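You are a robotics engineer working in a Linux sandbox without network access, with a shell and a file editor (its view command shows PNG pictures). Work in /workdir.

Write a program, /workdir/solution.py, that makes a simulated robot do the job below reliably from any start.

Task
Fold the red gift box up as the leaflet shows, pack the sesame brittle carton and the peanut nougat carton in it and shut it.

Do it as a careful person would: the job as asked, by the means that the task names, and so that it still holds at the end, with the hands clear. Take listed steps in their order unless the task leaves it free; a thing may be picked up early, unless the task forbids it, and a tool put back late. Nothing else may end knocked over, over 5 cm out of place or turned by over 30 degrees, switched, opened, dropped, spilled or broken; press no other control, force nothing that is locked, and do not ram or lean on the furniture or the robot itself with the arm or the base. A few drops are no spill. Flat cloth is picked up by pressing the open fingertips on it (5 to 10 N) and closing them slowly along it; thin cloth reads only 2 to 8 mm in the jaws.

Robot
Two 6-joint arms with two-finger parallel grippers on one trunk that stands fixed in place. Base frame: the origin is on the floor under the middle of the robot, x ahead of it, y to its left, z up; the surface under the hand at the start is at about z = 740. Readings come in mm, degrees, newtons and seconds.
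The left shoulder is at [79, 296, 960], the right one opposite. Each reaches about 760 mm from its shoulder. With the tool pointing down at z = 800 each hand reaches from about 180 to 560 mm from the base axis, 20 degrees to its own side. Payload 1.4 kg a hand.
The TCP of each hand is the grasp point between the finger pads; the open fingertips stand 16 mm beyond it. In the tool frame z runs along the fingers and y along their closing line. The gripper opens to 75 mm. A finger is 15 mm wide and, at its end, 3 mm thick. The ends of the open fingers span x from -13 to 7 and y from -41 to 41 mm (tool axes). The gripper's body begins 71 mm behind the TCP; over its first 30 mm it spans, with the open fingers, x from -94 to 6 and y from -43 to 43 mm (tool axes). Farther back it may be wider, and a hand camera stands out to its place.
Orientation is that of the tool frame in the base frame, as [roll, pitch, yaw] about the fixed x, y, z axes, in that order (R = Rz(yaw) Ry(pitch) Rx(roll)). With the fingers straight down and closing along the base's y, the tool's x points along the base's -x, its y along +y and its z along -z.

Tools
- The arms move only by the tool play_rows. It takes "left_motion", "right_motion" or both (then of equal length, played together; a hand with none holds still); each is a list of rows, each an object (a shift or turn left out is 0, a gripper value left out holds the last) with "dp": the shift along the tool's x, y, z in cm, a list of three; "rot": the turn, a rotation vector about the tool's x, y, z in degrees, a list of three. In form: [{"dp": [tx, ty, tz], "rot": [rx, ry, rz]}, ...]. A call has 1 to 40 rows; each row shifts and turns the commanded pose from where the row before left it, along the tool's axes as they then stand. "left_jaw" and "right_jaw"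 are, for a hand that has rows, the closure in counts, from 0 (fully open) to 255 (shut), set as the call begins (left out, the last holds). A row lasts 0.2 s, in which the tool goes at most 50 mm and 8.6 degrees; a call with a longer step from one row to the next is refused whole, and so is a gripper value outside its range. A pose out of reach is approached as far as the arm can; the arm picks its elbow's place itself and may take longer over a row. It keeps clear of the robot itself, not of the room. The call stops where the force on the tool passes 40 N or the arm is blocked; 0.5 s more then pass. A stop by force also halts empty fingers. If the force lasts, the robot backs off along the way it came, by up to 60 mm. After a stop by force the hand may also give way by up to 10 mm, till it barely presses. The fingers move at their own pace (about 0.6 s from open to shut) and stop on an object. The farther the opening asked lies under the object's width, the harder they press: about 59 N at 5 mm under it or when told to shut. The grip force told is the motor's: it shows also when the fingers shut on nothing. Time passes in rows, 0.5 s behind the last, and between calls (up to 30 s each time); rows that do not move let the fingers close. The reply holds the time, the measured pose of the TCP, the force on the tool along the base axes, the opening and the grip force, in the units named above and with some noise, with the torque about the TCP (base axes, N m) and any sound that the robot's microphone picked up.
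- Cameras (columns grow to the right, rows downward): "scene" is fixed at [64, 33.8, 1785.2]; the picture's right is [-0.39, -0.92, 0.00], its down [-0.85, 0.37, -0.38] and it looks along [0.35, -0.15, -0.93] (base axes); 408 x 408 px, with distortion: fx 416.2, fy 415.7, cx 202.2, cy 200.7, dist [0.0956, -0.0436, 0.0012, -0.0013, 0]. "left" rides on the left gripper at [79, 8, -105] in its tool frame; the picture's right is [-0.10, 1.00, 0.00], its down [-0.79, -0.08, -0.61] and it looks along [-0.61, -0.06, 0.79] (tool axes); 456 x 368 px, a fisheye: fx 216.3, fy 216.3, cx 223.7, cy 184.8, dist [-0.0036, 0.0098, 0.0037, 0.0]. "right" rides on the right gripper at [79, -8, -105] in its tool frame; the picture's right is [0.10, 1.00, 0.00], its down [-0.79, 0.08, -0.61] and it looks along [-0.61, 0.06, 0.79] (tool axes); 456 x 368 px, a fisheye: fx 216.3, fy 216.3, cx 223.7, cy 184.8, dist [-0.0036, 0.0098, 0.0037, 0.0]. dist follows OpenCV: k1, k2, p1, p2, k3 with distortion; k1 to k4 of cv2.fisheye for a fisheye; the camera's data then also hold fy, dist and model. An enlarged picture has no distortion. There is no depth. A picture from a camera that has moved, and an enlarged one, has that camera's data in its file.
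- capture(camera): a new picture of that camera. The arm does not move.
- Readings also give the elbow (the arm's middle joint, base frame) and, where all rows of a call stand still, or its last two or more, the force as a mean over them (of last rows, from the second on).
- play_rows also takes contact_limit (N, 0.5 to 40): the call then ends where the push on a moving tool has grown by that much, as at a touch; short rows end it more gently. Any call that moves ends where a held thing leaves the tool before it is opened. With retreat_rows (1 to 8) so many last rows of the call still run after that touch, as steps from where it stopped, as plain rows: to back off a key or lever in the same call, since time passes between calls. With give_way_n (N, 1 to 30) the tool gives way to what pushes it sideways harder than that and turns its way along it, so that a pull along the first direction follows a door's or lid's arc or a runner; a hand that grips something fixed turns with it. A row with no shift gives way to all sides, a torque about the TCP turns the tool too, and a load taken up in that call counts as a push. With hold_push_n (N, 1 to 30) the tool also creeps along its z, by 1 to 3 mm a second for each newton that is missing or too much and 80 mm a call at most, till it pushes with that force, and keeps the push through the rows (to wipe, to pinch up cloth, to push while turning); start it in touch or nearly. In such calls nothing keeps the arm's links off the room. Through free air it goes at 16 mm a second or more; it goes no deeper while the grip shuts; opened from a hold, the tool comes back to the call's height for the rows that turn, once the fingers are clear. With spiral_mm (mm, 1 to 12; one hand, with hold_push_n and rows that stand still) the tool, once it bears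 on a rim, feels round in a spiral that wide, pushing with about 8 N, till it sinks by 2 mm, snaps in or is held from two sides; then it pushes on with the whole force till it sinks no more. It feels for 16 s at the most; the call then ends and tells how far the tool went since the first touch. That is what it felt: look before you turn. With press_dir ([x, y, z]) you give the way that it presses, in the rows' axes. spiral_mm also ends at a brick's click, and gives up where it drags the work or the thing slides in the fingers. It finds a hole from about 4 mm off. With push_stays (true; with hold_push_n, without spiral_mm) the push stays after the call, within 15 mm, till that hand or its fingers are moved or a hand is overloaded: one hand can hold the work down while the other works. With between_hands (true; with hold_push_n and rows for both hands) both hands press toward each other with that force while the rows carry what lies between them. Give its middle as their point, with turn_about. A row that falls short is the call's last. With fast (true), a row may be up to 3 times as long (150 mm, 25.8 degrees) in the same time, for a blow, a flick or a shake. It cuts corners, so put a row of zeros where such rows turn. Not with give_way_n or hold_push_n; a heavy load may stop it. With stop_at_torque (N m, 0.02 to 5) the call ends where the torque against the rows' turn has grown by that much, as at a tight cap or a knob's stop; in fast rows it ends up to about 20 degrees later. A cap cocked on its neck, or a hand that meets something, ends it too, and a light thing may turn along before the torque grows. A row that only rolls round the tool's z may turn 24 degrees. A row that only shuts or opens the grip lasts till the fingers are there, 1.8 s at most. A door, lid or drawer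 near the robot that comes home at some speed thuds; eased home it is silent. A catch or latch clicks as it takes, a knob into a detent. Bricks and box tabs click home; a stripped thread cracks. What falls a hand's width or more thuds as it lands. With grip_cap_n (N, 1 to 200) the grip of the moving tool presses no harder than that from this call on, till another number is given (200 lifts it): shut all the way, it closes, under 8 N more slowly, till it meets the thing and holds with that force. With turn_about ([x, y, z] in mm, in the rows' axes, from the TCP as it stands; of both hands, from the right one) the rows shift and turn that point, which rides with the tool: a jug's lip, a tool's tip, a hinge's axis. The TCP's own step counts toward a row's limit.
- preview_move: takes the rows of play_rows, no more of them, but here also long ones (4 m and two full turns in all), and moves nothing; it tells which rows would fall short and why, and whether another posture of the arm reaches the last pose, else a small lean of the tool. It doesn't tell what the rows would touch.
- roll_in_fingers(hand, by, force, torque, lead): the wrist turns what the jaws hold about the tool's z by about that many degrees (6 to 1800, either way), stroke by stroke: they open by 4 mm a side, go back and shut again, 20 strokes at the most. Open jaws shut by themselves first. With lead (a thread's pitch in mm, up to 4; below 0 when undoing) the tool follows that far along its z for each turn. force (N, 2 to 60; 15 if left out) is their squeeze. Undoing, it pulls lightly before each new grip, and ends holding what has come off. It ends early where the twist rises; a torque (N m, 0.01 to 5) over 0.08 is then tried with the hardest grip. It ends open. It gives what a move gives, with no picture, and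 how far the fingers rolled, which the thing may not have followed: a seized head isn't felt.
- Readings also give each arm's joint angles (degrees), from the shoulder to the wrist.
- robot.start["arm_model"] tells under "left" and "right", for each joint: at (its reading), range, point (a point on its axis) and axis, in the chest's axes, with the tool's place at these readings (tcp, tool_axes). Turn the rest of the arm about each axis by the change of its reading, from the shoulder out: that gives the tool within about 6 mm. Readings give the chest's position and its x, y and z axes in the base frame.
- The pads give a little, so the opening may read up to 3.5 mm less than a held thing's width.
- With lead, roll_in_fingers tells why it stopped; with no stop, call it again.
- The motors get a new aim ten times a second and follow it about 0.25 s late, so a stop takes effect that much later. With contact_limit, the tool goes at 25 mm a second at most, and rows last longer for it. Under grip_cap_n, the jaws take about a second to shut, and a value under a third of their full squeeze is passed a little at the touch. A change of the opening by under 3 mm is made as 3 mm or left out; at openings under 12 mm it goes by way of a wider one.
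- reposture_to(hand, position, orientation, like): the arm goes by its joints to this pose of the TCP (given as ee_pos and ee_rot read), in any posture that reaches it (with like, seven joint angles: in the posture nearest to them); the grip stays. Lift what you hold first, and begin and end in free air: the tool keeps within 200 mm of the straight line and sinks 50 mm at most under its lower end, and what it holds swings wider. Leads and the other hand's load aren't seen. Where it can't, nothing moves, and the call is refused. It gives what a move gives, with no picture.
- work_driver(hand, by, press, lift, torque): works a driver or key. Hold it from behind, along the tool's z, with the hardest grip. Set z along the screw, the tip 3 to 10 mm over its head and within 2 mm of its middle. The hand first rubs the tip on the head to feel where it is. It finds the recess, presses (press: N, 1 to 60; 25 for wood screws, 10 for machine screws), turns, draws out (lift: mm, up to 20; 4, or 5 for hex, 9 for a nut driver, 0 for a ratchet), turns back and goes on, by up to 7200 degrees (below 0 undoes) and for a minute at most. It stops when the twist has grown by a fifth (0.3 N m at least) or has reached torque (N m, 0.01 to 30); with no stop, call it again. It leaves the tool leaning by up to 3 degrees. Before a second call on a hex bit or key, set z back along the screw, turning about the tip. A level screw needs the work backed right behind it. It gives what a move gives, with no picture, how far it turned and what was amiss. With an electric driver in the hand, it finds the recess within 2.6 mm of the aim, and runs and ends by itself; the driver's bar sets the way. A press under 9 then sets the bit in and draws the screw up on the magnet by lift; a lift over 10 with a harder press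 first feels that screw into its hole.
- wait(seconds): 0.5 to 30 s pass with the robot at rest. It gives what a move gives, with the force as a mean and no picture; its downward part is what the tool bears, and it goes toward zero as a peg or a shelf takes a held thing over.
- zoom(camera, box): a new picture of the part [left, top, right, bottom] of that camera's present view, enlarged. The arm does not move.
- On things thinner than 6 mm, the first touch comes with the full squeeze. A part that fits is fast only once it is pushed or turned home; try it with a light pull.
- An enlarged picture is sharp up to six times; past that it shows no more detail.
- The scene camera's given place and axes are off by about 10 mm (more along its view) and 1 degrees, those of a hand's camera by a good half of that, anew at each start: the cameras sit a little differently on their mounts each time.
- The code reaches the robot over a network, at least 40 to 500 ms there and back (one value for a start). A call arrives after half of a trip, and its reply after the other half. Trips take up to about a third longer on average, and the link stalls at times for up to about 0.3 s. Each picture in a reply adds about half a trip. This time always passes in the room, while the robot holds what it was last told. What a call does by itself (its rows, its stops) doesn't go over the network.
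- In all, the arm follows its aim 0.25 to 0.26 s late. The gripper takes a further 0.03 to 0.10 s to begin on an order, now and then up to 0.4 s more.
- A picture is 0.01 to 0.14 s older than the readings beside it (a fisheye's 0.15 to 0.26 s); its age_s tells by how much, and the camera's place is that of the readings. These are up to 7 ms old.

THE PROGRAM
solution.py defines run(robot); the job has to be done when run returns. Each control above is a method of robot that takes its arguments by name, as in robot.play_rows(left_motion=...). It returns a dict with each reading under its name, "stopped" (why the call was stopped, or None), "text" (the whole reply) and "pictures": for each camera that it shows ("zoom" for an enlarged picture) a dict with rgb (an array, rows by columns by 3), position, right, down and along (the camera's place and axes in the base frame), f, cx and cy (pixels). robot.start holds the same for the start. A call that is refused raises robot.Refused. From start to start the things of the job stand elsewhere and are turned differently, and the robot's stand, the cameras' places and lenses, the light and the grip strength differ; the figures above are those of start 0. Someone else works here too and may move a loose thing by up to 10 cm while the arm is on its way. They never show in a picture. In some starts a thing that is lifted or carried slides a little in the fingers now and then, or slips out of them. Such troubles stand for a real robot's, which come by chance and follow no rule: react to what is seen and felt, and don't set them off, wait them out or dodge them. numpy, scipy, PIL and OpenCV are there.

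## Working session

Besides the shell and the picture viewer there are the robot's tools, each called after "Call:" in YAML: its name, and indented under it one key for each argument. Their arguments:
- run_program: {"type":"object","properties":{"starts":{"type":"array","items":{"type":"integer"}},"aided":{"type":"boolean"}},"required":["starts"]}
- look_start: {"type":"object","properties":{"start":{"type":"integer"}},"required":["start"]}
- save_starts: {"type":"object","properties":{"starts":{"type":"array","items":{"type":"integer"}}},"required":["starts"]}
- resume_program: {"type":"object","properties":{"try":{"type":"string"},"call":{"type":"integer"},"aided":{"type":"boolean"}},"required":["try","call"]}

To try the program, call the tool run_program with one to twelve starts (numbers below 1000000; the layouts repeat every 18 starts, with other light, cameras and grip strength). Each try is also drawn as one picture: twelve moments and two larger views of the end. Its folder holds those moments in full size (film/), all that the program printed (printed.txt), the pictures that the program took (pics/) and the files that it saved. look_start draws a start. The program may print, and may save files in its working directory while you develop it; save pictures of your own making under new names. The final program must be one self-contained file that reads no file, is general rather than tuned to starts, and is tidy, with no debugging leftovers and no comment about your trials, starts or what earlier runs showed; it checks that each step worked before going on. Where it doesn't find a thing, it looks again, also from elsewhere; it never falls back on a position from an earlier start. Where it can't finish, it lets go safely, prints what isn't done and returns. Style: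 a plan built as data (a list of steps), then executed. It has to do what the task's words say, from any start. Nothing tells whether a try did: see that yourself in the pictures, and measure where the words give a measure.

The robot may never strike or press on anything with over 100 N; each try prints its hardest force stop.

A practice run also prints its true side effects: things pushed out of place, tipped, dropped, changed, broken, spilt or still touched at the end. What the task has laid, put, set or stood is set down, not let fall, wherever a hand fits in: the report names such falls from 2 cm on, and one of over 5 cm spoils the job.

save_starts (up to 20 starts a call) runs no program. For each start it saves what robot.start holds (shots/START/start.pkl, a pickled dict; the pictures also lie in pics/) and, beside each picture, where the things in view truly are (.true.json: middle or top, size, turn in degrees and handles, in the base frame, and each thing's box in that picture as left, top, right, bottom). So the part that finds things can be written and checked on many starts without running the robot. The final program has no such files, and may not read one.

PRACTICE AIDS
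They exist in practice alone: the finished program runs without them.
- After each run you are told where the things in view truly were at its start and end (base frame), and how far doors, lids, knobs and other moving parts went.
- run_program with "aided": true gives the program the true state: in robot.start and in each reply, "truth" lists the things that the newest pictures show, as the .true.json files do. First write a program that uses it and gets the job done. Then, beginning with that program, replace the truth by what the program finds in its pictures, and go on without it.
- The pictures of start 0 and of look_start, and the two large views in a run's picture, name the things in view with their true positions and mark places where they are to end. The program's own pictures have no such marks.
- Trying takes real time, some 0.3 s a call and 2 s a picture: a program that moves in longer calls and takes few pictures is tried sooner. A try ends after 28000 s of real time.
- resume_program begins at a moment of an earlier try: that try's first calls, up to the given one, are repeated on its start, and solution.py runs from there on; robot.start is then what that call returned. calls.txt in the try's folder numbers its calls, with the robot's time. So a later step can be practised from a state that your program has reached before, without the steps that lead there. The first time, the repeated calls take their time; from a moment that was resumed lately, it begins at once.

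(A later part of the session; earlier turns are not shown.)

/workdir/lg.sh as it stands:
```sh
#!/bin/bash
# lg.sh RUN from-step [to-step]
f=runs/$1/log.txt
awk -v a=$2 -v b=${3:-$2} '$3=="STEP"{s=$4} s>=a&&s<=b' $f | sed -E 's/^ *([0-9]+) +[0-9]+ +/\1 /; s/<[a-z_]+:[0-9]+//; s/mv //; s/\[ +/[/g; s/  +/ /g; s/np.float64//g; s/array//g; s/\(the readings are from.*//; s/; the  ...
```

```bash
cd /workdir; cat dev/harness.py; cat dev/k4.py; W=200 ./lg.sh 072_start3 2 3
```

```text
import pickle,base64,zlib,time,traceback,sys
np.set_printoptions(precision=1,suppress=True,linewidth=200)
JOINTS=False;TRUTH={};FRESH=set();CALLS=[0];LOOKS=[];LOG=open('log.txt','w');CLOCK=[0];NOTES=[]
def log(*a): LOG.write('%4d %4.0f '%(CALLS[0],CLOCK[0])+' '.join(map(str,a))+'\n');LOG.flush()
_print=print
def print(*a): log('!!',*a);NOTES.append(' '.join(map(str,a))[:110])
def tname(n): return n.replace('red gift box ','').replace(' wall top',' top').replace(' wall','').replace('lid wing','wing').replace(' flap','').replace(' carton','')
def note(r):
    for t in r.get('truth',[]): TRUTH[tname(t['name'])]=t;FRESH.add(tname(t['name']))
def caller():
    f=sys._getframe(2);o=[]
    while f:
        if f.f_code.co_name not in('go','move','<dictcomp>','<listcomp>','call','jaws','shot','carry_out','run','both','look','hlook') and 'self' in f.f_locals and isinstance(f.f_locals['self'],Bench): o.append('%s:%d'%(f.f_code.co_name,f.f_lineno))
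        f=f.f_back
    return '<'.join(o[:2])
_call=Rig.call
def call(self,control,**kw):
    r=_call(self,control,**kw);CALLS[0]+=1;CLOCK[0]=r.get('clock',CLOCK[0])
    if control=='play_rows': FRESH.clear()
    note(r)
    if control=='play_rows':
        extra=[l[:160] for l in r['text'].split('\n') if l and not l.startswith(('left_','right_','clock','chest','left joints','right joints','stops so far'))]
        s=''
        for h in HANDS:
            if h+'_motion' in kw:
                w=self.present(h);R=turn(UP,self.belief.yaw);d=self.felt(h)*[1 if h=='right' else -1,1,1]-self.belief.to_box(w[:3])
                s+=' %s%s d%s F%s o%.1f%s'%(h[0],self.belief.to_box(w[:3]).round().astype(int),d.round().astype(int),(vec(r[h+'_force'])@R).round().astype(int),r[h+'_opening'],' g%.0f'%r[h+'_grip_force'] if r[h+'_grip_force']>1.5 else '')
        log('  mv',caller(),s,r['stopped'] or '',extra or '')
        if PEEK and any(p in caller() for p in PEEK):
            r2=_call(self,'capture',camera='scene');CALLS[0]+=1;note(r2);log('     peek',tangles(),tbox(),*[(h[0],self.joints(h).round(),self.planned[h].round()) for h in HANDS if h+'_motion' in kw and JOINTS])
    return r
Rig.call=call
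def short(n): return ''.join(w[0] for w in n.split()) if ' ' in n else n
def tangles(): return ' '.join(short(n)+'=%.0f'%TRUTH[n]['now'] for n in FOLDS if n in FRESH and abs(TRUTH[n]['now'])>0.7 and abs(TRUTH[n]['now']-90)>2.6)
def tbox():
    t=TRUTH.get('red gift box');return '' if 'red gift box' not in FRESH else '(%d %d %d%s)'%(*t['centre'][:2],t['yaw'],' tilt %d'%t['tilt'] if t['tilt'] else '')
def cmp(b):
    o=[]
    for n in FOLDS:
        a=b.angle(n);t=TRUTH[n]['now'] if n in FRESH else None
        if (t is not None and abs(t-a)>3) or(abs(a)>2 and abs(a-90)>3): o.append(short(n)+'=%.0f'%a+('' if t is None else '/%.0f'%t)+('*' if t is not None and abs(t-a)>5 else ''))
    return ' '.join(o)
_shot=Rig.shot
def shot(self,camera,box=None):
    s=_shot(self,camera,box);s.call=CALLS[0];return s
Rig.shot=shot
def meta(s): return dict(call=s.call,camera=s.camera,mount=s.mount,play=s.play,q=s.q,lead=s.lead)
_match=match_box
def match_box(belief,shots,drift):
    rec=dict(mean=belief.mean.copy(),cov=belief.cov.copy(),drift=drift,shots=[meta(s) for s in shots],truth={n:TRUTH[n] for n in FRESH})
    share=_match(belief,shots,drift);LOOKS.append(rec);rec['after']=belief.mean.copy()
    log('  look',caller(),''.join(s.camera[0] for s in shots),'%.2f'%share,belief.pose,tbox(),cmp(belief));return share
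_seek=seek_carton
def seek_carton(shots,name,table):
    r=_seek(shots,name,table);t=TRUTH.get(name) if name in FRESH or len(shots)>2 else None
    log('  carton',caller(),name[:6],len(shots),r and(r[0],r[1][2]),t and(t['centre'],t['yaw'],t['tilt']));return r
def flat(o): return {k:v for k,v in o.__dict__.items() if k not in('rig','belief','arms','robot','go','table','place')}
def checkpoint(job,k):
    rig=job.rig;d=flat(rig);d['reading']={k:v for k,v in rig.reading.items() if k not in('pictures','truth')}
    pickle.dump(dict(step=k,calls=CALLS[0],rig=d,belief=flat(rig.belief),arms={h:flat(a) for h,a in rig.arms.items()},job=flat(job),table=job.table.__dict__),open('ck_%02d.pkl'%k,'wb'))
def restore(robot):
    global UNTIL
    _,UNTIL,state=min(STATES,key=lambda s:np.abs(vec(robot.start['left_joint angles'],robot.start['right_joint angles'])-s[0]).sum())
    d=pickle.loads(zlib.decompress(base64.b64decode(state)))
    rig=Rig.__new__(Rig);rig.__dict__.update(d['rig']);rig.robot=robot;rig.__dict__.setdefault('clicks',0);rig.arms={}
    for h in HANDS: a=rig.arms[h]=Arm.__new__(Arm);a.__dict__.update(d['arms'][h])
    b=rig.belief=Belief.__new__(Belief);b.__dict__.update(d['belief']);b.arms=rig.arms;b.__dict__.setdefault('free',np.ones(len(FOLDS),bool))
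    for h in HANDS: rig.arms[h].error=b.mean[b.ARM[h]]
    job=Job.__new__(Job);job.__dict__.update(d['job']);job.rig,job.belief,job.go=rig,b,rig.go
    job.table=Table.__new__(Table);job.table.__dict__.update(d['table']);CALLS[0]=d['calls'];note(robot.start)
    return job,d['step']
def run(robot):
    note(robot.start);job,k0=restore(robot) if STATES and robot.start['clock']>1 else(Job(robot),0);plan=make_plan();k=k0;ok=True;t0=time.time()
    try:
        for k in range(k0,min(len(plan),UNTIL)):
            step=plan[k];log('STEP',k,step.name);n=[0]
            def counted(job,act=step.action):
                n[0]+=1
                if n[0]>1: NOTES.append('again %d'%k);log('!! again',step.name)
                return act(job)
            ok=carry_out(job,step._replace(action=counted))
            if not ok: job.withdraw();break
            checkpoint(job,k+1)
            if k==0: log('table',job.table.front,job.table.back);cv2.imwrite('map.png',np.dstack([job.table.free*255]*2+[job.table.top*255])[::-1,::-1])
            if step.name in globals().get('AFTER',{}): AFTER[step.name](job)
    except Exception: ok=False;log(traceback.format_exc());NOTES.append(traceback.format_exc()[-300:])
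    pickle.dump((LOOKS,{h:a.__dict__ for h,a in job.rig.arms.items()}),open('looks.pkl','wb'))
    log('END',ok,k);_print('OK' if ok else 'FAILED','step',k,'t=%.0f real=%.0f'%(CLOCK[0],time.time()-t0),' | '.join(NOTES)[:700])
def run(robot):
    job,_=restore(robot);rig=job.rig;job.place=ABOUT_NEAR;self=job;hand='left'
    def see(tag): rig.call('capture',camera='scene');rig.call('capture',camera='right');log('SEE',tag,tangles(),tbox(),rig.joints(hand).round(),rig.planned[hand].round())
    try:
        job.pinch_front_wall('right');job.look(['left'],drift=4,expect={'front':90});see('a')
        back, ear = self.angle('back'), self.angle(hand + ' back ear')
        taken, pulled = ear_pinch(back, ear), ear_pinch(92, ear, (0, -0.3, -1.5))
        self.go({hand: [shifted(taken, 0, -25, 50)]}, jaws={hand: 26});see('over')
        self.go({hand: [taken]}, jaws={hand: 26});see('taken')
        self.pinch({hand: taken}, cap=20);see('pinched')
        self.go({hand: [ear_pinch((back + 92) / 2, ear), pulled]}, speed=30, rest=1, may_slide=True);see('pulled')
        self.rig.jaws({hand: 26});see('open')
        self.go({hand: [shifted(backed_off(pulled, 0), 0, -25, 50)]});see('up')
        self.watch([hand]);see('watch')
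    except Exception: log(traceback.format_exc());NOTES.append(traceback.format_exc()[-300:])
113 STEP 2 lift the front wall
114 prise:1522 l[-220 -148 190] d[0 -3 -4] F[2 -2 0] o75.0 
115 prise:1523 r[-29 -82 51] d[1 -1 0] F[5 0 1] o71.0 
116 look check_unmoved:1211 r 1.00 [334.1 -9.8 235. ] (340 -6 -125) 
117 prise:1526 r[-29 -82 9] d[1 0 1] F[0 -1 2] o71.0 
118 prise:1528 r[-30 -82 2] d[3 -1 -3] F[0 1 19] o70.9 
119 prise:1529 r[-30 -82 2] d[3 -2 -3] F[-1 -1 19] o62.4 g7 
120 prise:1536 r[-26 -83 9] d[0 -1 -3] F[-2 -1 12] o59.4 g7 
121 prise:1536 r[-26 -79 15] d[0 3 -7] F[1 -2 15] o40.0 
122 prise:1537 r[-26 -86 19] d[0 -5 -1] F[-1 -1 8] o74.2 
123 prise:1538 r[-26 -90 91] d[1 0 1] F[-4 0 -2] o74.6 
124 watch:1185 l[-123 -95 150] d[-1 0 -1] F[-1 2 0] o75.0 r[154 22 150] d[-1 0 3] F[-3 1 0] o74.6 
126 look lr 0.99 [330.9 -8. 235.1] (338 -5 -125) front=5/6
126 !! again lift the front wall
127 prise:1522 l[-220 -147 190] d[-1 -1 -3] F[-1 1 1] o75.0 
128 prise:1523 r[-29 -82 51] d[1 0 1] F[3 1 1] o71.5 
129 look check_unmoved:1211 r 1.00 [331.6 -9. 235.1] (338 -5 -125) front=5/6
130 prise:1526 r[-29 -82 9] d[2 0 2] F[1 -1 3] o71.5 
131 prise:1528 r[-31 -82 2] d[3 0 -2] F[0 1 18] o71.5 
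132 prise:1529 r[-31 -82 2] d[2 -5 -2] F[-1 -2 18] o53.0 g12 
133 prise:1536 r[-29 -87 7] d[0 -1 -2] F[-3 -2 16] o53.0 g12 
134 prise:1536 r[-29 -85 13] d[0 1 -3] F[1 -1 17] o53.0 g11 
135 prise:1536 r[-29 -82 18] d[0 2 -3] F[2 -2 17] o53.0 g12 
136 prise:1536 r[-29 -78 23] d[0 3 -3] F[2 -2 18] o53.0 g11 
137 prise:1537 r[-29 -86 30] d[-1 3 -1] F[-2 2 8] o74.6 
138 prise:1538 r[-29 -98 91] d[3 0 -2] F[5 1 0] o75.0 
139 watch:1185 l[-123 -95 150] d[-1 -1 0] F[-2 2 0] o75.0 r[154 22 150] d[1 0 2] F[-2 0 0] o75.0 
141 look lr 1.00 [327.9 -6.2 235.3] (335 -3 -124) front=21/21
141 !! again lift the front wall
142 prise:1522 l[-220 -147 190] d[0 -2 -3] F[2 -2 -2] o75.0 
143 prise:1523 r[-29 -82 51] d[0 0 0] F[3 0 0] o71.0 
144 look check_unmoved:1211 r 0.99 [329.8 -6.5 235.2] (335 -3 -124) front=21/21
145 prise:1526 r[-29 -82 9] d[-1 -1 2] F[-3 -1 1] o71.0 
146 prise:1528 r[-28 -81 2] d[2 -2 -3] F[-1 0 19] o71.0 
147 prise:1529 r[-28 -81 2] d[1 -5 -2] F[0 -3 18] o52.3 g9 
148 prise:1536 r[-27 -85 7] d[0 0 -3] F[-4 -1 15] o52.2 g7 
149 prise:1536 r[-27 -84 12] d[0 0 -2] F[-1 0 18] o50.1 g12 
150 prise:1536 r[-27 -81 16] d[0 1 -3] F[3 -2 17] o49.9 g11 
151 prise:1537 r[-27 -92 22] d[0 0 -1] F[-2 1 7] o74.6 
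152 prise:1538 r[-27 -97 91] d[1 0 -1] F[4 1 -1] o75.0 
153 watch:1185 l[-123 -95 150] d[1 0 0] F[-2 1 1] o75.0 r[154 21 150] d[0 -1 1] F[-1 0 0] o75.0 
155 look lr 0.99 [324.3 -3.9 235.4] (332 -1 -124) front=23/23
155 STEP 3 lift a wing
156 lift_wing:1545 r[170 100 100] d[2 -1 -3] F[0 1 0] o75.0 
157 prise:1522 l[-221 -146 190] d[2 -3 -4] F[2 -1 -1] o75.0 
158 prise:1523 r[94 178 53] d[1 -1 0] F[4 -1 0] o63.0 
159 look check_unmoved:1211 r 0.99 [325.3 -4.5 235.4] (332 -1 -124) front=23
160 prise:1526 r[94 178 11] d[1 -2 -1] F[2 0 2] o63.0 
161 prise:1528 r[93 180 4] d[3 -3 -1] F[0 -2 16] o63.0 
162 prise:1529 r[93 180 4] d[3 -4 -2] F[3 -4 20] o54.6 g6 
163 prise:1536 r[96 176 10] d[-5 0 -3] F[-1 0 11] o35.0 
164 prise:1537 r[106 176 12] d[3 0 0] F[-2 -1 7] o74.9 
165 prise:1538 r[107 176 93] d[0 0 1] F[-3 2 -2] o75.0 
166 lift_wing:1547 r[170 100 100] d[0 0 3] F[-2 1 0] o75.0 
167 watch:1185 l[-123 -95 150] d[0 0 2] F[-2 2 1] o75.0 r[154 21 150] d[0 -1 2] F[-2 1 1] o75.0 
169 look lr 1.00 [323.6 -8.4 234.7] (331 -5 -125) front=23/23
169 !! again lift a wing
170 lift_wing:1545 r[170 100 100] d[1 -1 -2] F[-1 0 1] o75.0 
171 prise:1522 l[-219 -149 190] d[1 -3 -4] F[3 -1 0] o75.0 
172 prise:1523 r[94 178 53] d[2 -2 -1] F[2 0 0] o63.0 
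173 look check_unmoved:1211 r 0.98 [324.4 -9.1 234.7] (331 -5 -125) front=23
174 prise:1526 r[94 178 11] d[2 0 -1] F[2 -1 3] o63.0 
175 prise:1528 r[93 178 4] d[5 -1 -2] F[1 0 15] o62.9 
176 prise:1529 r[93 178 4] d[4 -2 -2] F[0 0 16] o51.8 g4 
177 prise:1536 r[95 176 9] d[1 -1 -2] F[1 -1 14] o48.5 g7 
178 prise:1536 r[91 176 15] d[1 -1 -2] F[2 -1 13] o48.2 g5 
179 prise:1536 r[88 176 19] d[1 -1 -3] F[4 1 13] o45.4 g10 
180 prise:1537 r[99 176 27] d[1 0 -1] F[-3 0 5] o74.2 
181 prise:1538 r[108 176 93] d[1 1 1] F[-4 0 0] o74.6 
182 lift_wing:1547 r[170 100 100] d[-1 0 2] F[-2 2 0] o74.6 
183 watch:1185 l[-122 -96 150] d[1 0 1] F[-1 2 0] o75.0 r[154 23 150] d[1 0 3] F[-2 1 0] o74.6 
185 look lr 0.99 [323.7 -10.4 234.8] (331 -7 -125) front=23/23 rw=11/11
```

```bash
cd /workdir; for s in 1 5 7 10 13; do echo "=== $s"; W=150 ./lg.sh 072_start$s 2 3 | grep -E "prise:15(28|29|36)|look lr|STEP"; done
```

```text
=== 1
114 STEP 2 lift the front wall
119 prise:1528 r[-30 -81 2] d[4 -1 -4] F[-1 -1 20] o71.0 
120 prise:1529 r[-30 -81 2] d[4 -1 -3] F[0 -1 19] o65.4 g8 
121 prise:1536 r[-26 -81 9] d[0 0 -4] F[-3 -2 14] o65.0 g6 
122 prise:1536 r[-26 -78 17] d[0 4 -8] F[3 1 16] o46.0 
127 look lr 0.99 [327.6 -12.3 235. ] (344 -13 -125) front=3/3
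132 prise:1528 r[-30 -82 2] d[4 -1 -3] F[1 1 18] o71.0 
133 prise:1529 r[-30 -82 2] d[4 -2 -4] F[1 -1 19] o60.6 g9 
134 prise:1536 r[-26 -83 8] d[0 0 -4] F[0 -1 15] o60.1 g6 
135 prise:1536 r[-26 -81 15] d[0 -3 -5] F[-3 -1 15] o53.5 g14 
136 prise:1536 r[-26 -75 19] d[0 -4 -4] F[3 -2 17] o53.5 g13 
137 prise:1536 r[-26 -71 23] d[-1 -4 -4] F[2 -3 16] o53.5 g14 
142 look lr 0.99 [325.9 -11.7 235.1] (342 -13 -125) front=21/22
142 STEP 3 lift a wing
148 prise:1528 r[94 180 4] d[4 -6 -1] F[2 -3 18] o62.5 
149 prise:1529 r[94 180 4] d[3 -6 -1] F[1 -4 19] o60.4 g4 
150 prise:1536 r[96 173 10] d[-6 -1 -4] F[-2 2 10] o37.8 
156 look lr 0.99 [323.9 -14.6 234.3] (340 -15 -126) front=21/22
162 prise:1528 r[93 179 4] d[3 -3 -1] F[-1 1 16] o62.8 
163 prise:1529 r[93 179 4] d[3 -4 -1] F[1 0 17] o52.9 g9 
164 prise:1536 r[95 175 10] d[1 0 -1] F[1 1 12] o52.4 g6 
165 prise:1536 r[93 175 15] d[-4 -2 -6] F[1 0 12] o27.3 
171 look lr 0.99 [321.1 -17.8 233.1] (337 -19 -127) front=21/21 rw=6/7
177 prise:1528 r[93 177 4] d[8 -3 -1] F[2 0 16] o62.8 
178 prise:1529 r[93 177 4] d[6 -2 -1] F[1 -1 18] o54.4 g6 
179 prise:1536 r[99 175 9] d[-10 -1 -4] F[-1 0 12] o15.9 
185 look lr 0.99 [317. -24.7 231.7] (333 -25 -129) front=21/21 rw=5/6
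203 prise:1528 r[93 178 4] d[5 -3 -1] F[4 0 17] o62.7 
204 prise:1529 r[93 178 4] d[3 -3 -1] F[1 0 16] o50.4 g8 
205 prise:1536 r[95 175 9] d[1 -1 -2] F[3 1 14] o49.9 g6 
206 prise:1536 r[93 175 13] d[-1 0 -2] F[1 1 15] o45.4 g10 
207 prise:1536 r[89 175 17] d[1 0 -2] F[4 -1 14] o45.4 g11 
213 look lr 0.99 [327. -4.4 232.3] (343 -6 -128) front=16/15 rw=10/11
=== 5
147 STEP 2 lift the front wall
152 prise:1528 r[-29 -82 2] d[4 -1 -3] F[2 2 19] o71.5 
153 prise:1529 r[-29 -82 2] d[4 -4 -3] F[1 -1 20] o56.4 g6 
154 prise:1536 r[-25 -86 8] d[-1 -1 -3] F[-3 -2 15] o54.2 g10 
155 prise:1536 r[-25 -83 14] d[0 -1 -3] F[2 -2 18] o53.5 g7 
156 prise:1536 r[-25 -79 20] d[-1 0 -3] F[2 -3 17] o53.5 g7 
157 prise:1536 r[-25 -74 24] d[-1 0 -4] F[1 -4 17] o53.5 g7 
162 look lr 0.99 [369.1 2.9 232.8] (370 4 -127) front=20/21
167 prise:1528 r[-30 -83 2] d[5 0 -3] F[0 1 19] o71.3 
168 prise:1529 r[-30 -83 2] d[5 -2 -3] F[1 0 19] o50.9 g13 
169 prise:1536 r[-25 -84 7] d[0 -2 -2] F[-3 -2 16] o50.4 g12 
170 prise:1536 r[-25 -83 11] d[0 -1 -3] F[2 -2 19] o50.4 g10 
171 prise:1536 r[-25 -81 16] d[-1 0 -4] F[1 -2 17] o49.9 g8 
176 look lr 0.99 [364.7 5.8 232.9] (366 7 -127) front=22/24
176 STEP 3 lift a wing
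182 prise:1528 r[93 178 4] d[4 -1 -2] F[0 -1 16] o62.9 
183 prise:1529 r[93 178 4] d[3 -1 -2] F[0 -1 15] o52.8 g6 
184 prise:1536 r[95 177 10] d[0 -2 -2] F[2 0 14] o52.6 g4 
185 prise:1536 r[92 177 15] d[-3 -2 -8] F[2 -1 12] o25.2 
191 look lr 0.99 [363.6 1.8 231.9] (365 3 -128) front=22/24
197 prise:1528 r[93 178 4] d[5 -2 -2] F[1 -1 15] o62.9 
198 prise:1529 r[93 178 4] d[5 -2 -1] F[1 -1 15] o49.2 g10 
199 prise:1536 r[97 177 9] d[1 -2 -2] F[4 -1 15] o48.7 g7 
200 prise:1536 r[95 177 15] d[0 -1 -2] F[4 0 14] o48.2 g5 
201 prise:1536 r[91 177 19] d[0 -1 -3] F[3 0 13] o45.6 g9 
207 look lr 0.99 [362.4 -2.1 231.6] (364 -1 -128) front=22/24 rw=10/11
=== 7
157 STEP 2 lift the front wall
162 prise:1528 r[-31 -83 2] d[3 0 -3] F[-1 1 18] o71.4 
163 prise:1529 r[-31 -83 2] d[3 -6 -3] F[0 -2 19] o50.7 g7 
164 prise:1536 r[-27 -88 8] d[0 -1 -2] F[-4 -3 16] o50.7 g7 
165 prise:1536 r[-27 -86 14] d[-1 1 -2] F[4 -3 19] o50.7 g6 
166 prise:1536 r[-27 -82 19] d[-1 1 -2] F[2 -3 19] o50.0 g11 
167 prise:1536 r[-27 -78 23] d[-1 2 -2] F[2 -3 19] o50.0 g10 
172 look lr 0.99 [368.9 2.1 231.7] (370 7 -127) front=20/21
177 prise:1528 r[-29 -81 2] d[2 -1 -3] F[-3 -1 18] o71.0 
178 prise:1529 r[-29 -81 2] d[2 -3 -3] F[1 -2 19] o54.8 g8 
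179 prise:1536 r[-27 -84 7] d[0 -1 -3] F[-3 -2 13] o52.2 g9 
180 prise:1536 r[-27 -81 12] d[0 -1 -4] F[2 -2 18] o51.8 g8 
181 prise:1536 r[-27 -78 16] d[0 -1 -4] F[3 -3 19] o49.6 g11 
186 look lr 0.99 [366. 4.1 231.9] (368 9 -127) front=23/24
186 STEP 3 lift a wing
192 prise:1528 r[94 179 4] d[3 -3 -3] F[-2 -2 16] o62.5 
193 prise:1529 r[94 179 4] d[4 -3 -2] F[0 -1 17] o54.4 g9 
194 prise:1536 r[97 176 10] d[1 0 -3] F[1 0 14] o54.0 g7 
195 prise:1536 r[94 176 16] d[-6 -3 -8] F[-1 2 9] o22.6 
201 look lr 0.99 [363.2 -1.1 230.2] (365 3 -129) front=22/24 rw=6/7
207 prise:1528 r[95 179 4] d[2 -4 -2] F[-4 -1 16] o62.5 
208 prise:1529 r[95 179 4] d[3 -4 -2] F[0 -2 18] o53.6 g8 
209 prise:1536 r[97 175 9] d[0 0 -2] F[3 -1 14] o53.3 g5 
210 prise:1536 r[95 175 14] d[0 0 -3] F[1 0 12] o49.6 g4 
211 prise:1536 r[91 175 17] d[0 0 -3] F[2 -1 13] o46.6 g7 
217 look lr 0.99 [361.4 -2.2 229.9] (363 2 -129) front=22/24 rw=15/16
=== 10
138 STEP 2 lift the front wall
143 prise:1528 r[-28 -83 2] d[2 0 -2] F[-1 2 21] o71.1 
144 prise:1529 r[-28 -83 2] d[1 -6 -2] F[1 -1 20] o47.3 g7 
145 prise:1536 r[-27 -88 8] d[1 4 -5] F[-1 0 13] o20.1 
150 look lr 0.99 [370.9 3.5 230. ] (367 2 -130) 
155 prise:1528 r[-29 -83 2] d[2 -1 -2] F[1 3 19] o70.4 
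156 prise:1529 r[-29 -83 2] d[2 -5 -3] F[0 -1 20] o47.3 g6 
157 prise:1536 r[-28 -87 7] d[0 3 -4] F[-1 0 12] o26.5 
162 look lr 0.99 [365.6 7.1 230.2] (361 5 -130) 
186 prise:1528 r[-29 -83 2] d[3 0 -2] F[2 2 20] o70.7 
187 prise:1529 r[-29 -83 2] d[2 -3 -3] F[1 0 20] o54.1 g6 
188 prise:1536 r[-27 -85 8] d[1 -2 -3] F[0 -2 15] o54.1 g6 
189 prise:1536 r[-27 -83 14] d[0 -1 -2] F[-1 -1 17] o54.1 g6 
190 prise:1536 r[-27 -79 20] d[-1 0 -3] F[1 -2 17] o52.4 g12 
191 prise:1536 r[-27 -74 24] d[-1 0 -2] F[1 -2 18] o52.4 g12 
196 look lr 0.99 [363.5 9. 230.4] (359 7 -130) front=20/21
201 prise:1528 r[-30 -83 2] d[4 -1 -2] F[1 2 19] o70.7 
202 prise:1529 r[-30 -83 2] d[3 -2 -2] F[0 0 20] o50.7 g10 
203 prise:1536 r[-28 -85 7] d[0 -1 -2] F[-1 0 17] o50.3 g8 
204 prise:1536 r[-28 -83 11] d[0 0 -3] F[4 -1 18] o50.3 g8 
205 prise:1536 r[-28 -81 16] d[0 1 -2] F[3 -2 17] o48.3 g14 
210 look lr 0.99 [360. 12.1 230.5] (356 11 -130) front=23/24
210 STEP 3 lift a wing
235 prise:1528 r[96 180 4] d[0 -3 -1] F[-2 -2 18] o62.9 
236 prise:1529 r[96 180 4] d[2 -3 -1] F[0 -3 18] o53.0 g7 
237 prise:1536 r[96 177 10] d[0 -1 -2] F[4 -1 14] o52.7 g5 
238 prise:1536 r[94 177 15] d[-3 -2 -7] F[0 1 6] o23.8 
244 look lr 0.99 [355.2 8.4 229.3] (351 7 -131) front=23/24 rw=4/5
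262 prise:1528 r[95 178 4] d[3 -2 -1] F[2 -2 16] o62.6 
263 prise:1529 r[95 178 4] d[2 -2 -2] F[1 -2 18] o52.4 g5 
264 prise:1536 r[97 176 9] d[2 -1 -2] F[4 -1 15] o46.9 g6 
265 prise:1536 r[92 176 13] d[3 -1 -2] F[5 -2 14] o46.9 g5 
266 prise:1536 r[90 176 17] d[3 0 0] F[1 -2 13] o42.8 g12 
272 look lr 0.98 [374.9 -1.9 231.4] (371 -4 -129) front=14/10 rw=14/15
=== 13
156 STEP 2 lift the front wall
161 prise:1528 r[-31 -83 2] d[1 -2 -2] F[-1 1 18] o70.7 
162 prise:1529 r[-31 -83 2] d[2 -2 -3] F[2 1 20] o62.2 g6 
163 prise:1536 r[-29 -84 9] d[-1 -1 -3] F[-1 -1 14] o59.2 g7 
164 prise:1536 r[-29 -80 15] d[0 0 -7] F[2 0 17] o39.8 
169 look lr 0.99 [369.6 -12.9 233. ] (379 -15 -127) front=6/6
174 prise:1528 r[-31 -82 2] d[6 -2 -2] F[1 1 20] o71.1 
175 prise:1529 r[-31 -82 2] d[6 -2 -2] F[2 0 19] o62.9 g9 
176 prise:1536 r[-25 -83 8] d[0 -1 -3] F[-2 0 16] o62.6 g6 
177 prise:1536 r[-25 -81 15] d[0 -1 -3] F[2 -1 18] o59.5 g7 
178 prise:1536 r[-25 -76 20] d[0 -3 -4] F[3 -1 19] o53.0 g19 
179 prise:1536 r[-25 -70 22] d[0 -5 -3] F[4 -4 19] o53.0 g11 
184 look lr 0.99 [368.9 -12. 233.1] (379 -14 -127) front=22/22
184 STEP 3 lift a wing
190 prise:1528 r[93 179 4] d[2 -3 -1] F[2 -3 17] o62.9 
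191 prise:1529 r[93 179 4] d[3 -4 -2] F[2 -3 19] o57.5 g4 
192 prise:1536 r[95 175 10] d[-5 -1 -4] F[-1 2 10] o40.8 
198 look lr 1.00 [367.6 -15.5 232.6] (378 -17 -128) front=22/22
204 prise:1528 r[93 178 4] d[4 -4 -2] F[1 -1 18] o62.9 
205 prise:1529 r[93 178 4] d[5 -3 -1] F[3 -2 18] o56.1 g5 
206 prise:1536 r[97 175 10] d[-5 -1 -4] F[1 -2 14] o37.1 
212 look lr 0.99 [365.6 -19.1 231.7] (376 -21 -128) front=22/22
230 prise:1528 r[93 179 4] d[3 -3 -2] F[0 -1 16] o62.9 
231 prise:1529 r[93 179 4] d[3 -3 -2] F[0 -3 17] o53.0 g5 
232 prise:1536 r[95 176 10] d[-5 -2 -5] F[1 2 10] o24.1 
238 look lr 0.99 [368.1 -7.9 231.2] (378 -10 -129) front=13/11
244 prise:1528 r[95 179 4] d[3 -4 -2] F[0 0 15] o62.6 
245 prise:1529 r[95 179 4] d[3 -4 -2] F[1 -1 18] o52.0 g5 
246 prise:1536 r[97 175 9] d[1 -1 -2] F[2 0 14] o49.0 g6 
247 prise:1536 r[93 175 15] d[2 0 -2] F[1 2 12] o45.9 g7 
248 prise:1536 r[89 175 18] d[2 1 -2] F[2 0 14] o45.6 g6 
254 look lr 0.99 [366.5 -10.7 230.9] (376 -12 -129) front=11/11 rw=10/11
```

```bash
cd /workdir; W=260 ./lg.sh 072_start1 4 | head -40; echo; W=260 ./lg.sh 072_start10 4 | head -45
```

```text
213 STEP 4 raise the back wall
215 look arrange:1411 lr 0.99 [327. -4.5 232.3] (343 -6 -128) front=15/15 rw=10/11
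216 drag:1436 l[-83 -28 48] d[1 2 -1] F[-1 0 1] o0.0 g35 r[84 26 48] d[1 -1 0] F[0 0 1] o0.0 g26 
218 look drag:1438 lr 0.97 [327.2 -5.2 232.2] (343 -6 -128) front=15/15 rw=10
219 drag:1441 l[-83 -28 12] d[2 0 -2] F[0 -2 2] o0.0 g34 r[84 26 12] d[2 -2 -1] F[1 1 1] o0.0 g26 
220 drag:1442 l[-83 -28 3] d[2 -1 0] F[0 -3 8] o0.0 g34 r[84 26 3] d[2 -1 1] F[3 0 9] o0.0 g25 
221 drag:1443 l[-32 -95 3] d[1 -3 2] F[-2 1 6] o0.0 g35 r[62 53 3] d[-8 3 1] F[2 -2 5] o0.0 g25 
222 drag:1444 l[-32 -95 103] d[0 -1 -2] F[1 1 -3] o0.0 g35 r[62 53 103] d[-1 0 1] F[1 0 -2] o0.0 g25 
223 watch:1185 l[-150 -40 150] d[1 -1 0] F[1 1 0] o74.8 r[150 -40 150] d[-3 1 5] F[-1 2 0] o74.8 
225 look arrange:1416 lr 0.98 [302.7 -0.6 268.4] (319 -1 -92) front=15/15 rw=10
226 take:1291 r[260 -50 190] d[-1 0 -1] F[0 -1 -2] o74.8 
227 take:1292 l[-230 -50 150] d[0 -3 -2] F[1 -2 0] o74.8 
228 take:1295 l[-251 -47 108] d[0 -2 -3] F[1 0 1] o61.9 
229 carton take:1298 sesame 1 (([263.7, 252.8, -170.6]), (18.0)) ([280.0, 253.0, 749.0], -171.0, 0)
230 take:1295 l[-252 -46 48] d[-2 -1 -2] F[1 0 1] o61.9 
231 carton take:1298 sesame 1 (([265. , 253.1, -170.5]), (18.0)) ([280.0, 253.0, 749.0], -171.0, 0)
232 take:1309 l[-253 -45 35] d[-1 -3 -3] F[0 -1 1] o61.9 
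233 take:1310 l[-253 -45 7] d[-1 -2 -2] F[1 0 2] o61.9 
234 take:1312 l[-253 -45 7] d[-1 -2 -2] F[0 0 2] o37.2 g18 
235 carry:1321 l[-253 -45 39] d[-1 -2 -3] F[1 0 -3] o37.2 g18 
236 carry:1321 l[-254 -102 39] d[1 -2 0] F[0 1 0] o37.2 g18 
237 carry:1321 l[-254 -102 15] d[2 -3 12] F[0 0 0] o37.2 g18 ["left hand out of reach, approached as far as the arm can: row 2 (row 2: the arm would meet the robot's body; short by 6.0 mm and 0.0 degrees)"]
239 !! raise the back wall: a move fell short (out of reach)
240 withdraw:1250 l[-253 -45 19] d[-1 -1 -1] F[1 0 1] o37.2 g18 
241 withdraw:1251 l[-253 -45 7] d[0 -2 -2] F[0 1 1] o37.2 g18 
242 withdraw:1255 l[-253 -45 7] d[-1 -2 -2] F[1 0 0] o57.1 
243 withdraw:1259 l[-252 -46 57] d[-1 -1 0] F[0 1 -2] o57.1 
244 withdraw:1260 l[-252 -46 160] d[0 -1 1] F[0 -1 -2] o57.1 
245 watch:1185 l[-150 -40 150] d[1 1 2] F[0 2 1] o75.0 r[150 -40 150] d[-1 0 2] F[0 1 1] o74.8 
249 look find_box:1220 lr 0.98 [302.4 -0.7 268.5] (319 -1 -92) front=15/15 rw=11
249 carton find_carton:1231 sesame 0 None ([280.0, 254.0, 749.0], -170.0, 0)
250 watch:1185 l[-200 -40 210] d[0 0 -2] F[0 -1 -1] o75.0 r[200 -40 210] d[-1 1 -2] F[1 -2 -2] o74.8 
253 watch:1185 l[-190 10 190] d[0 0 1] F[0 2 1] o75.0 r[190 10 190] d[-1 -1 2] F[0 3 1] o74.8 
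255 carton find_carton:1231 sesame 4 (([262.8, 253.2, -170.6]), (18.0)) ([280.0, 254.0, 749.0], -170.0, 0)
256 take:1291 r[260 -50 190] d[-1 1 1] F[-1 1 0] o74.8 
257 take:1292 l[-230 -50 150] d[-1 1 -1] F[1 2 1] o75.0 
258 take:1295 l[-253 -46 108] d[-1 0 -1] F[0 0 1] o63.1 
259 carton take:1298 sesame 1 (([264.6, 254. , -170.5]), (18.0)) ([280.0, 254.0, 749.0], -170.0, 0)
260 take:1295 l[-254 -45 48] d[-2 -1 -2] F[0 0 0] o63.1 
261 carton take:1298 sesame 1 (([265.9, 253.7, -170.5]), (18.0)) ([280.0, 254.0, 749.0], -170.0, 0)

272 STEP 4 raise the back wall
274 look arrange:1411 lr 0.99 [374.8 -2.4 231.5] (371 -4 -129) front=12/10 rw=14/15
275 drag:1436 l[-83 -28 48] d[0 -6 -1] F[0 -1 1] o0.0 g40 r[84 27 48] d[0 0 -2] F[-1 -1 1] o0.0 g41 
277 look drag:1438 lr 0.99 [376.2 -3.1 231.4] (371 -4 -129) front=11/10 rw=14
278 drag:1441 l[-82 -30 12] d[0 -3 -1] F[0 0 0] o0.0 g40 r[84 25 12] d[1 -1 0] F[-1 0 2] o0.0 g41 
279 drag:1442 l[-82 -30 3] d[-1 -4 2] F[-1 0 7] o0.0 g40 r[84 25 3] d[1 -1 2] F[3 0 7] o0.0 g42 
280 drag:1443 l[-47 -75 3] d[0 -2 2] F[-1 1 4] o0.0 g40 r[43 75 3] d[-7 4 1] F[2 -3 4] o0.0 g41 
281 drag:1444 l[-47 -75 103] d[0 -4 0] F[1 -1 -2] o0.0 g40 r[43 75 103] d[-2 0 -2] F[1 0 -1] o0.0 g41 
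282 watch:1185 l[-150 -40 150] d[-2 0 1] F[1 0 0] o75.1 r[150 -40 150] d[-2 2 1] F[-1 2 1] o75.1 
284 look arrange:1416 lr 0.99 [383.3 1.9 269.5] (379 1 -91) front=10/10 rw=14
285 take:1291 r[260 -50 190] d[-1 0 -3] F[0 -5 -2] o75.1 
286 take:1292 l[-230 -50 150] d[-2 -4 -3] F[1 -1 1] o75.1 
287 take:1295 l[-164 -139 108] d[-2 -2 -1] F[0 1 0] o61.9 
288 carton take:1298 sesame 1 (([246. , 167.9, 59.5]), (18.0)) ([242.0, 168.0, 749.0], -120.0, 0)
289 take:1295 l[-164 -139 48] d[-2 -4 -3] F[-1 0 1] o61.9 
290 carton take:1298 sesame 1 (([248.2, 166.4, 59.3]), (18.0)) ([242.0, 168.0, 749.0], -120.0, 0)
291 take:1309 l[-163 -137 35] d[-3 -6 7] F[-1 1 0] o61.9 ["left hand out of reach, approached as far as the arm can: row 1 (row 1: the arm would meet the robot's body; short by 10.0 mm and 0.0 degrees)"]
293 !! raise the back wall: a move fell short (out of reach)
294 withdraw:1255 l[-165 -143 42] d[0 0 0] F[0 0 1] o75.1 
295 withdraw:1259 l[-176 -137 90] d[-1 0 1] F[1 0 -2] o75.1 
296 withdraw:1260 l[-176 -137 160] d[-1 -1 0] F[1 0 -2] o75.1 
297 watch:1185 l[-150 -40 150] d[-1 -1 -2] F[0 -1 0] o75.1 r[150 -40 150] d[0 -1 2] F[0 3 1] o75.1 
301 look find_box:1220 lr 0.99 [383.2 2. 269.5] (379 1 -91) front=10/10 lid=3 rw=13
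302 take:1291 r[260 -50 190] d[0 -2 -2] F[0 -4 -2] o75.1 
303 take:1292 l[-230 -50 150] d[-1 -2 -2] F[0 -2 0] o75.1 
304 take:1295 l[-163 -137 108] d[2 -1 1] F[1 2 -1] o63.2 
305 carton take:1298 sesame 1 (([247.1, 167.8, 60.4]), (18.0)) ([242.0, 168.0, 749.0], -120.0, 0)
306 take:1295 l[-164 -138 48] d[0 -3 -1] F[0 0 1] o63.2 
307 carton take:1298 sesame 1 (([247.5, 167. , 59.4]), (18.0)) ([242.0, 168.0, 749.0], -120.0, 0)
308 take:1309 l[-163 -137 35] d[-1 -4 3] F[0 1 2] o63.2 ["left hand out of reach, approached as far as the arm can: row 1 (row 1: the arm would meet the robot's body; short by 6.0 mm and 1.0 degrees)"]
310 !! raise the back wall: a move fell short (out of reach)
311 withdraw:1255 l[-163 -142 38] d[-1 0 0] F[-1 0 0] o75.1 
312 withdraw:1259 l[-174 -135 87] d[0 -1 1] F[-1 -2 -2] o75.1 
313 withdraw:1260 l[-174 -135 160] d[0 -1 1] F[-1 0 -2] o75.1 
314 watch:1185 l[-150 -40 150] d[0 -2 -2] F[2 0 1] o75.1 r[150 -40 150] d[0 0 2] F[1 2 0] o75.1 
318 look find_box:1220 lr 0.99 [383.8 2. 269.6] (379 1 -91) front=10/10 lid=3 rw=13
319 take:1291 r[260 -50 190] d[0 -1 -3] F[0 -2 -1] o75.1 
320 take:1292 l[-230 -50 150] d[-1 -1 -2] F[1 -4 -2] o75.1 
321 take:1295 l[-164 -138 108] d[0 0 0] F[1 1 0] o61.9 
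322 carton take:1298 sesame 1 (([247.2, 167.8, 59.4]), (18.0)) ([242.0, 168.0, 749.0], -120.0, 0)
323 take:1295 l[-164 -138 48] d[-1 -2 -2] F[-1 0 1] o61.9 
324 carton take:1298 sesame 1 (([247.6, 167.6, 59. ]), (18.0)) ([242.0, 168.0, 749.0], -120.0, 0)
325 take:1309 l[-164 -138 35] d[0 -2 2] F[0 2 1] o61.9 ["left hand out of reach, approached as far as the arm can: row 1 (row 1: the arm would meet the robot's body; short by 4.0 mm and 0.0 degrees)"]
327 !! raise the back wall: a move fell short (out of reach)
328 withdraw:1255 l[-164 -140 37] d[0 0 0] F[0 0 0] o75.1 
```

```bash
cd /workdir; W=260 ./lg.sh 072_start8 0 1 | grep -v "look learn\|learn_arms" | head -60
```

```text
0 STEP 0 find the blank and the cartons
1 watch:1185 l[-200 -40 210] d[0 1 1] F[0 3 2] o74.9 r[200 -40 210] d[0 1 0] F[-1 1 -1] o74.9 
8 watch:1185 l[-190 10 190] d[1 0 1] F[1 2 1] o74.9 r[190 10 190] d[1 -1 1] F[0 2 1] o74.9 
37 watch:1185 l[-152 -17 150] d[1 -1 1] F[0 1 0] o74.9 r[148 -17 150] d[-1 0 0] F[0 1 0] o74.9 
37 carton find_carton:1231 sesame 12 (([261.4, 157. , 60.8]), (18.0)) ([262.0, 158.0, 751.0], -119.0, 0)
37 carton find_carton:1231 peanut 12 (([420.3, 103.9, -176.5]), (18.0)) ([420.0, 107.0, 749.0], -178.0, 0)
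38 watch:1185 l[-152 -17 150] d[1 -1 1] F[0 2 1] o74.9 r[148 -17 150] d[-1 0 0] F[-1 0 -2] o74.9 
40 look lr 0.91 [256.1 -36.5 265.8] (258 -35 -94) 
40 table 140.0 620.8
40 STEP 1 learn how the arms stand
41 take:1291 r[258 -26 190] d[0 -1 -3] F[-1 -2 -1] o74.9 
42 take:1292 l[-232 -26 150] d[0 -2 -3] F[1 -2 -1] o74.9 
43 take:1295 l[-193 -9 108] d[1 -1 -3] F[0 1 1] o63.1 
44 carton take:1298 sesame 1 (([259.9, 153.1, 61.4]), (18.0)) ([262.0, 158.0, 751.0], -119.0, 0)
45 take:1295 l[-189 -10 48] d[0 -3 -1] F[0 1 1] o63.1 
46 carton take:1298 sesame 1 (([260.7, 152.5, 60.3]), (18.0)) ([262.0, 158.0, 751.0], -119.0, 0)
47 take:1309 l[-188 -9 35] d[1 -2 -1] F[0 1 1] o63.1 
48 take:1310 l[-188 -9 7] d[1 -2 -1] F[0 1 1] o63.1 
49 take:1312 l[-188 -9 7] d[2 -1 -2] F[0 1 2] o37.2 g16 
50 carry:1321 l[-188 -9 39] d[1 -1 -2] F[0 -1 -3] o37.2 g16 
51 carry:1321 l[-270 13 39] d[0 1 0] F[2 3 -2] o37.2 g16 
52 carry:1321 l[-270 13 15] d[-1 -2 -1] F[0 1 1] o37.2 g16 
53 carry:1321 l[-270 13 7] d[-1 -2 4] F[0 1 1] o37.2 g16 
54 set_down:1331 l[-270 13 7] d[-1 -2 4] F[0 1 1] o48.3 
55 set_down:1332 l[-270 13 107] d[-1 1 6] F[1 1 -2] o48.3 
56 set_down:1333 l[-270 13 107] d[-2 2 6] F[1 0 -2] o74.9 
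57 carton find_carton:1231 sesame 1 (([282.2, 232. , -148.6]), (18.0)) ([283.0, 235.0, 749.0], 32.0, 0)
58 clear:1373 l[-232 -26 150] d[1 0 5] F[-1 -1 -3] o74.9 
59 watch:1185 l[-152 -16 150] d[1 2 8] F[0 1 0] o74.9 r[148 -16 150] d[-1 0 2] F[1 1 2] o74.9 
60 take:1291 r[258 -26 190] d[1 0 -2] F[-1 -3 -2] o74.9 
61 take:1292 l[-232 -26 150] d[0 0 3] F[-1 -2 -2] o74.9 
62 take:1295 l[-152 154 108] d[0 1 5] F[-1 -2 0] o61.9 
63 carton take:1298 peanut 1 (([419. , 103.7, -177.5]), (18.0)) ([420.0, 107.0, 749.0], -178.0, 0)
64 take:1295 l[-152 153 48] d[0 0 3] F[-1 0 0] o61.9 
65 carton take:1298 peanut 1 (([419. , 103.2, -177.4]), (18.0)) ([420.0, 107.0, 749.0], -178.0, 0)
66 take:1309 l[-151 153 35] d[1 1 4] F[-1 -3 0] o61.9 
67 take:1310 l[-151 153 7] d[1 1 6] F[0 0 1] o61.9 
68 take:1312 l[-151 153 7] d[1 0 4] F[-2 0 2] o37.2 g16 
69 carry:1321 l[-151 153 39] d[0 -2 3] F[0 -1 -3] o37.2 g16 
70 carry:1321 l[-268 318 39] d[0 2 5] F[0 -3 -2] o37.2 g16 
71 carry:1321 l[-268 318 15] d[0 -4 -4] F[0 -5 0] o37.2 g16 
72 carry:1321 l[-268 318 7] d[0 -1 3] F[0 1 3] o37.2 g16 
73 set_down:1331 l[-268 318 7] d[-1 -3 -5] F[0 4 0] o48.3 
74 set_down:1332 l[-268 318 107] d[0 -1 -46] F[0 -4 0] o48.3 ["left hand out of reach, approached as far as the arm can: row 4 (row 4: the arm can't take that pose from this posture; short by 7.0 mm and 0.0 degrees)"]
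76 !! learn how the arms stand: a move fell short (out of reach)
77 withdraw:1255 l[-269 316 61] d[-1 -4 -7] F[0 -1 -1] o68.0 
78 withdraw:1259 l[-279 309 110] d[0 -8 -8] F[0 2 -2] o68.0 
79 withdraw:1260 l[-280 303 158] d[0 0 -4] F[1 6 1] o68.0 
80 watch:1185 l[-152 -16 150] d[-1 3 3] F[0 1 0] o74.9 r[148 -16 150] d[-1 0 2] F[0 1 0] o74.9 
84 look find_box:1220 lr 0.94 [255.4 -36.8 265.9] (257 -35 -94) 
84 carton find_carton:1231 peanut 0 None ([592.0, 211.0, 749.0], 120.0, 0)
85 watch:1185 l[-202 -15 210] d[-1 0 -3] F[0 -2 -2] o74.9 r[198 -15 210] d[0 -1 -3] F[0 -2 -1] o74.9 
88 watch:1185 l[-192 35 190] d[2 0 2] F[1 1 1] o74.9 r[188 35 190] d[-1 0 1] F[-1 2 1] o74.9 
90 carton find_carton:1231 peanut 4 (([592.3, 208.7, 117.5]), (18.0)) ([592.0, 211.0, 749.0], 120.0, 0)
92 look arrange:1411 lr 0.94 [255.9 -36.9 265.8] (257 -35 -94) 
93 drag:1436 l[-81 -34 48] d[-1 -1 12] F[-1 -1 2] o0.0 g43 r[81 32 48] d[1 -1 -2] F[1 1 2] o0.0 g32 ["left hand out of reach, approached as far as the arm can: row 16 (row 16: the arm would meet the robot's body; short by 13.0 mm and 0.0 degrees)"]
95 !! learn how the arms stand: a move fell short (out of reach)
96 withdraw:1255 l[-81 -36 60] d[0 1 0] F[1 -1 0] o20.1 r[82 29 45] d[0 1 0] F[0 1 0] o20.1 
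97 withdraw:1259 l[-105 -37 104] d[0 -1 1] F[0 -1 -3] o20.1 
98 withdraw:1260 l[-105 -37 160] d[0 -1 1] F[-1 0 -1] o20.1 
```

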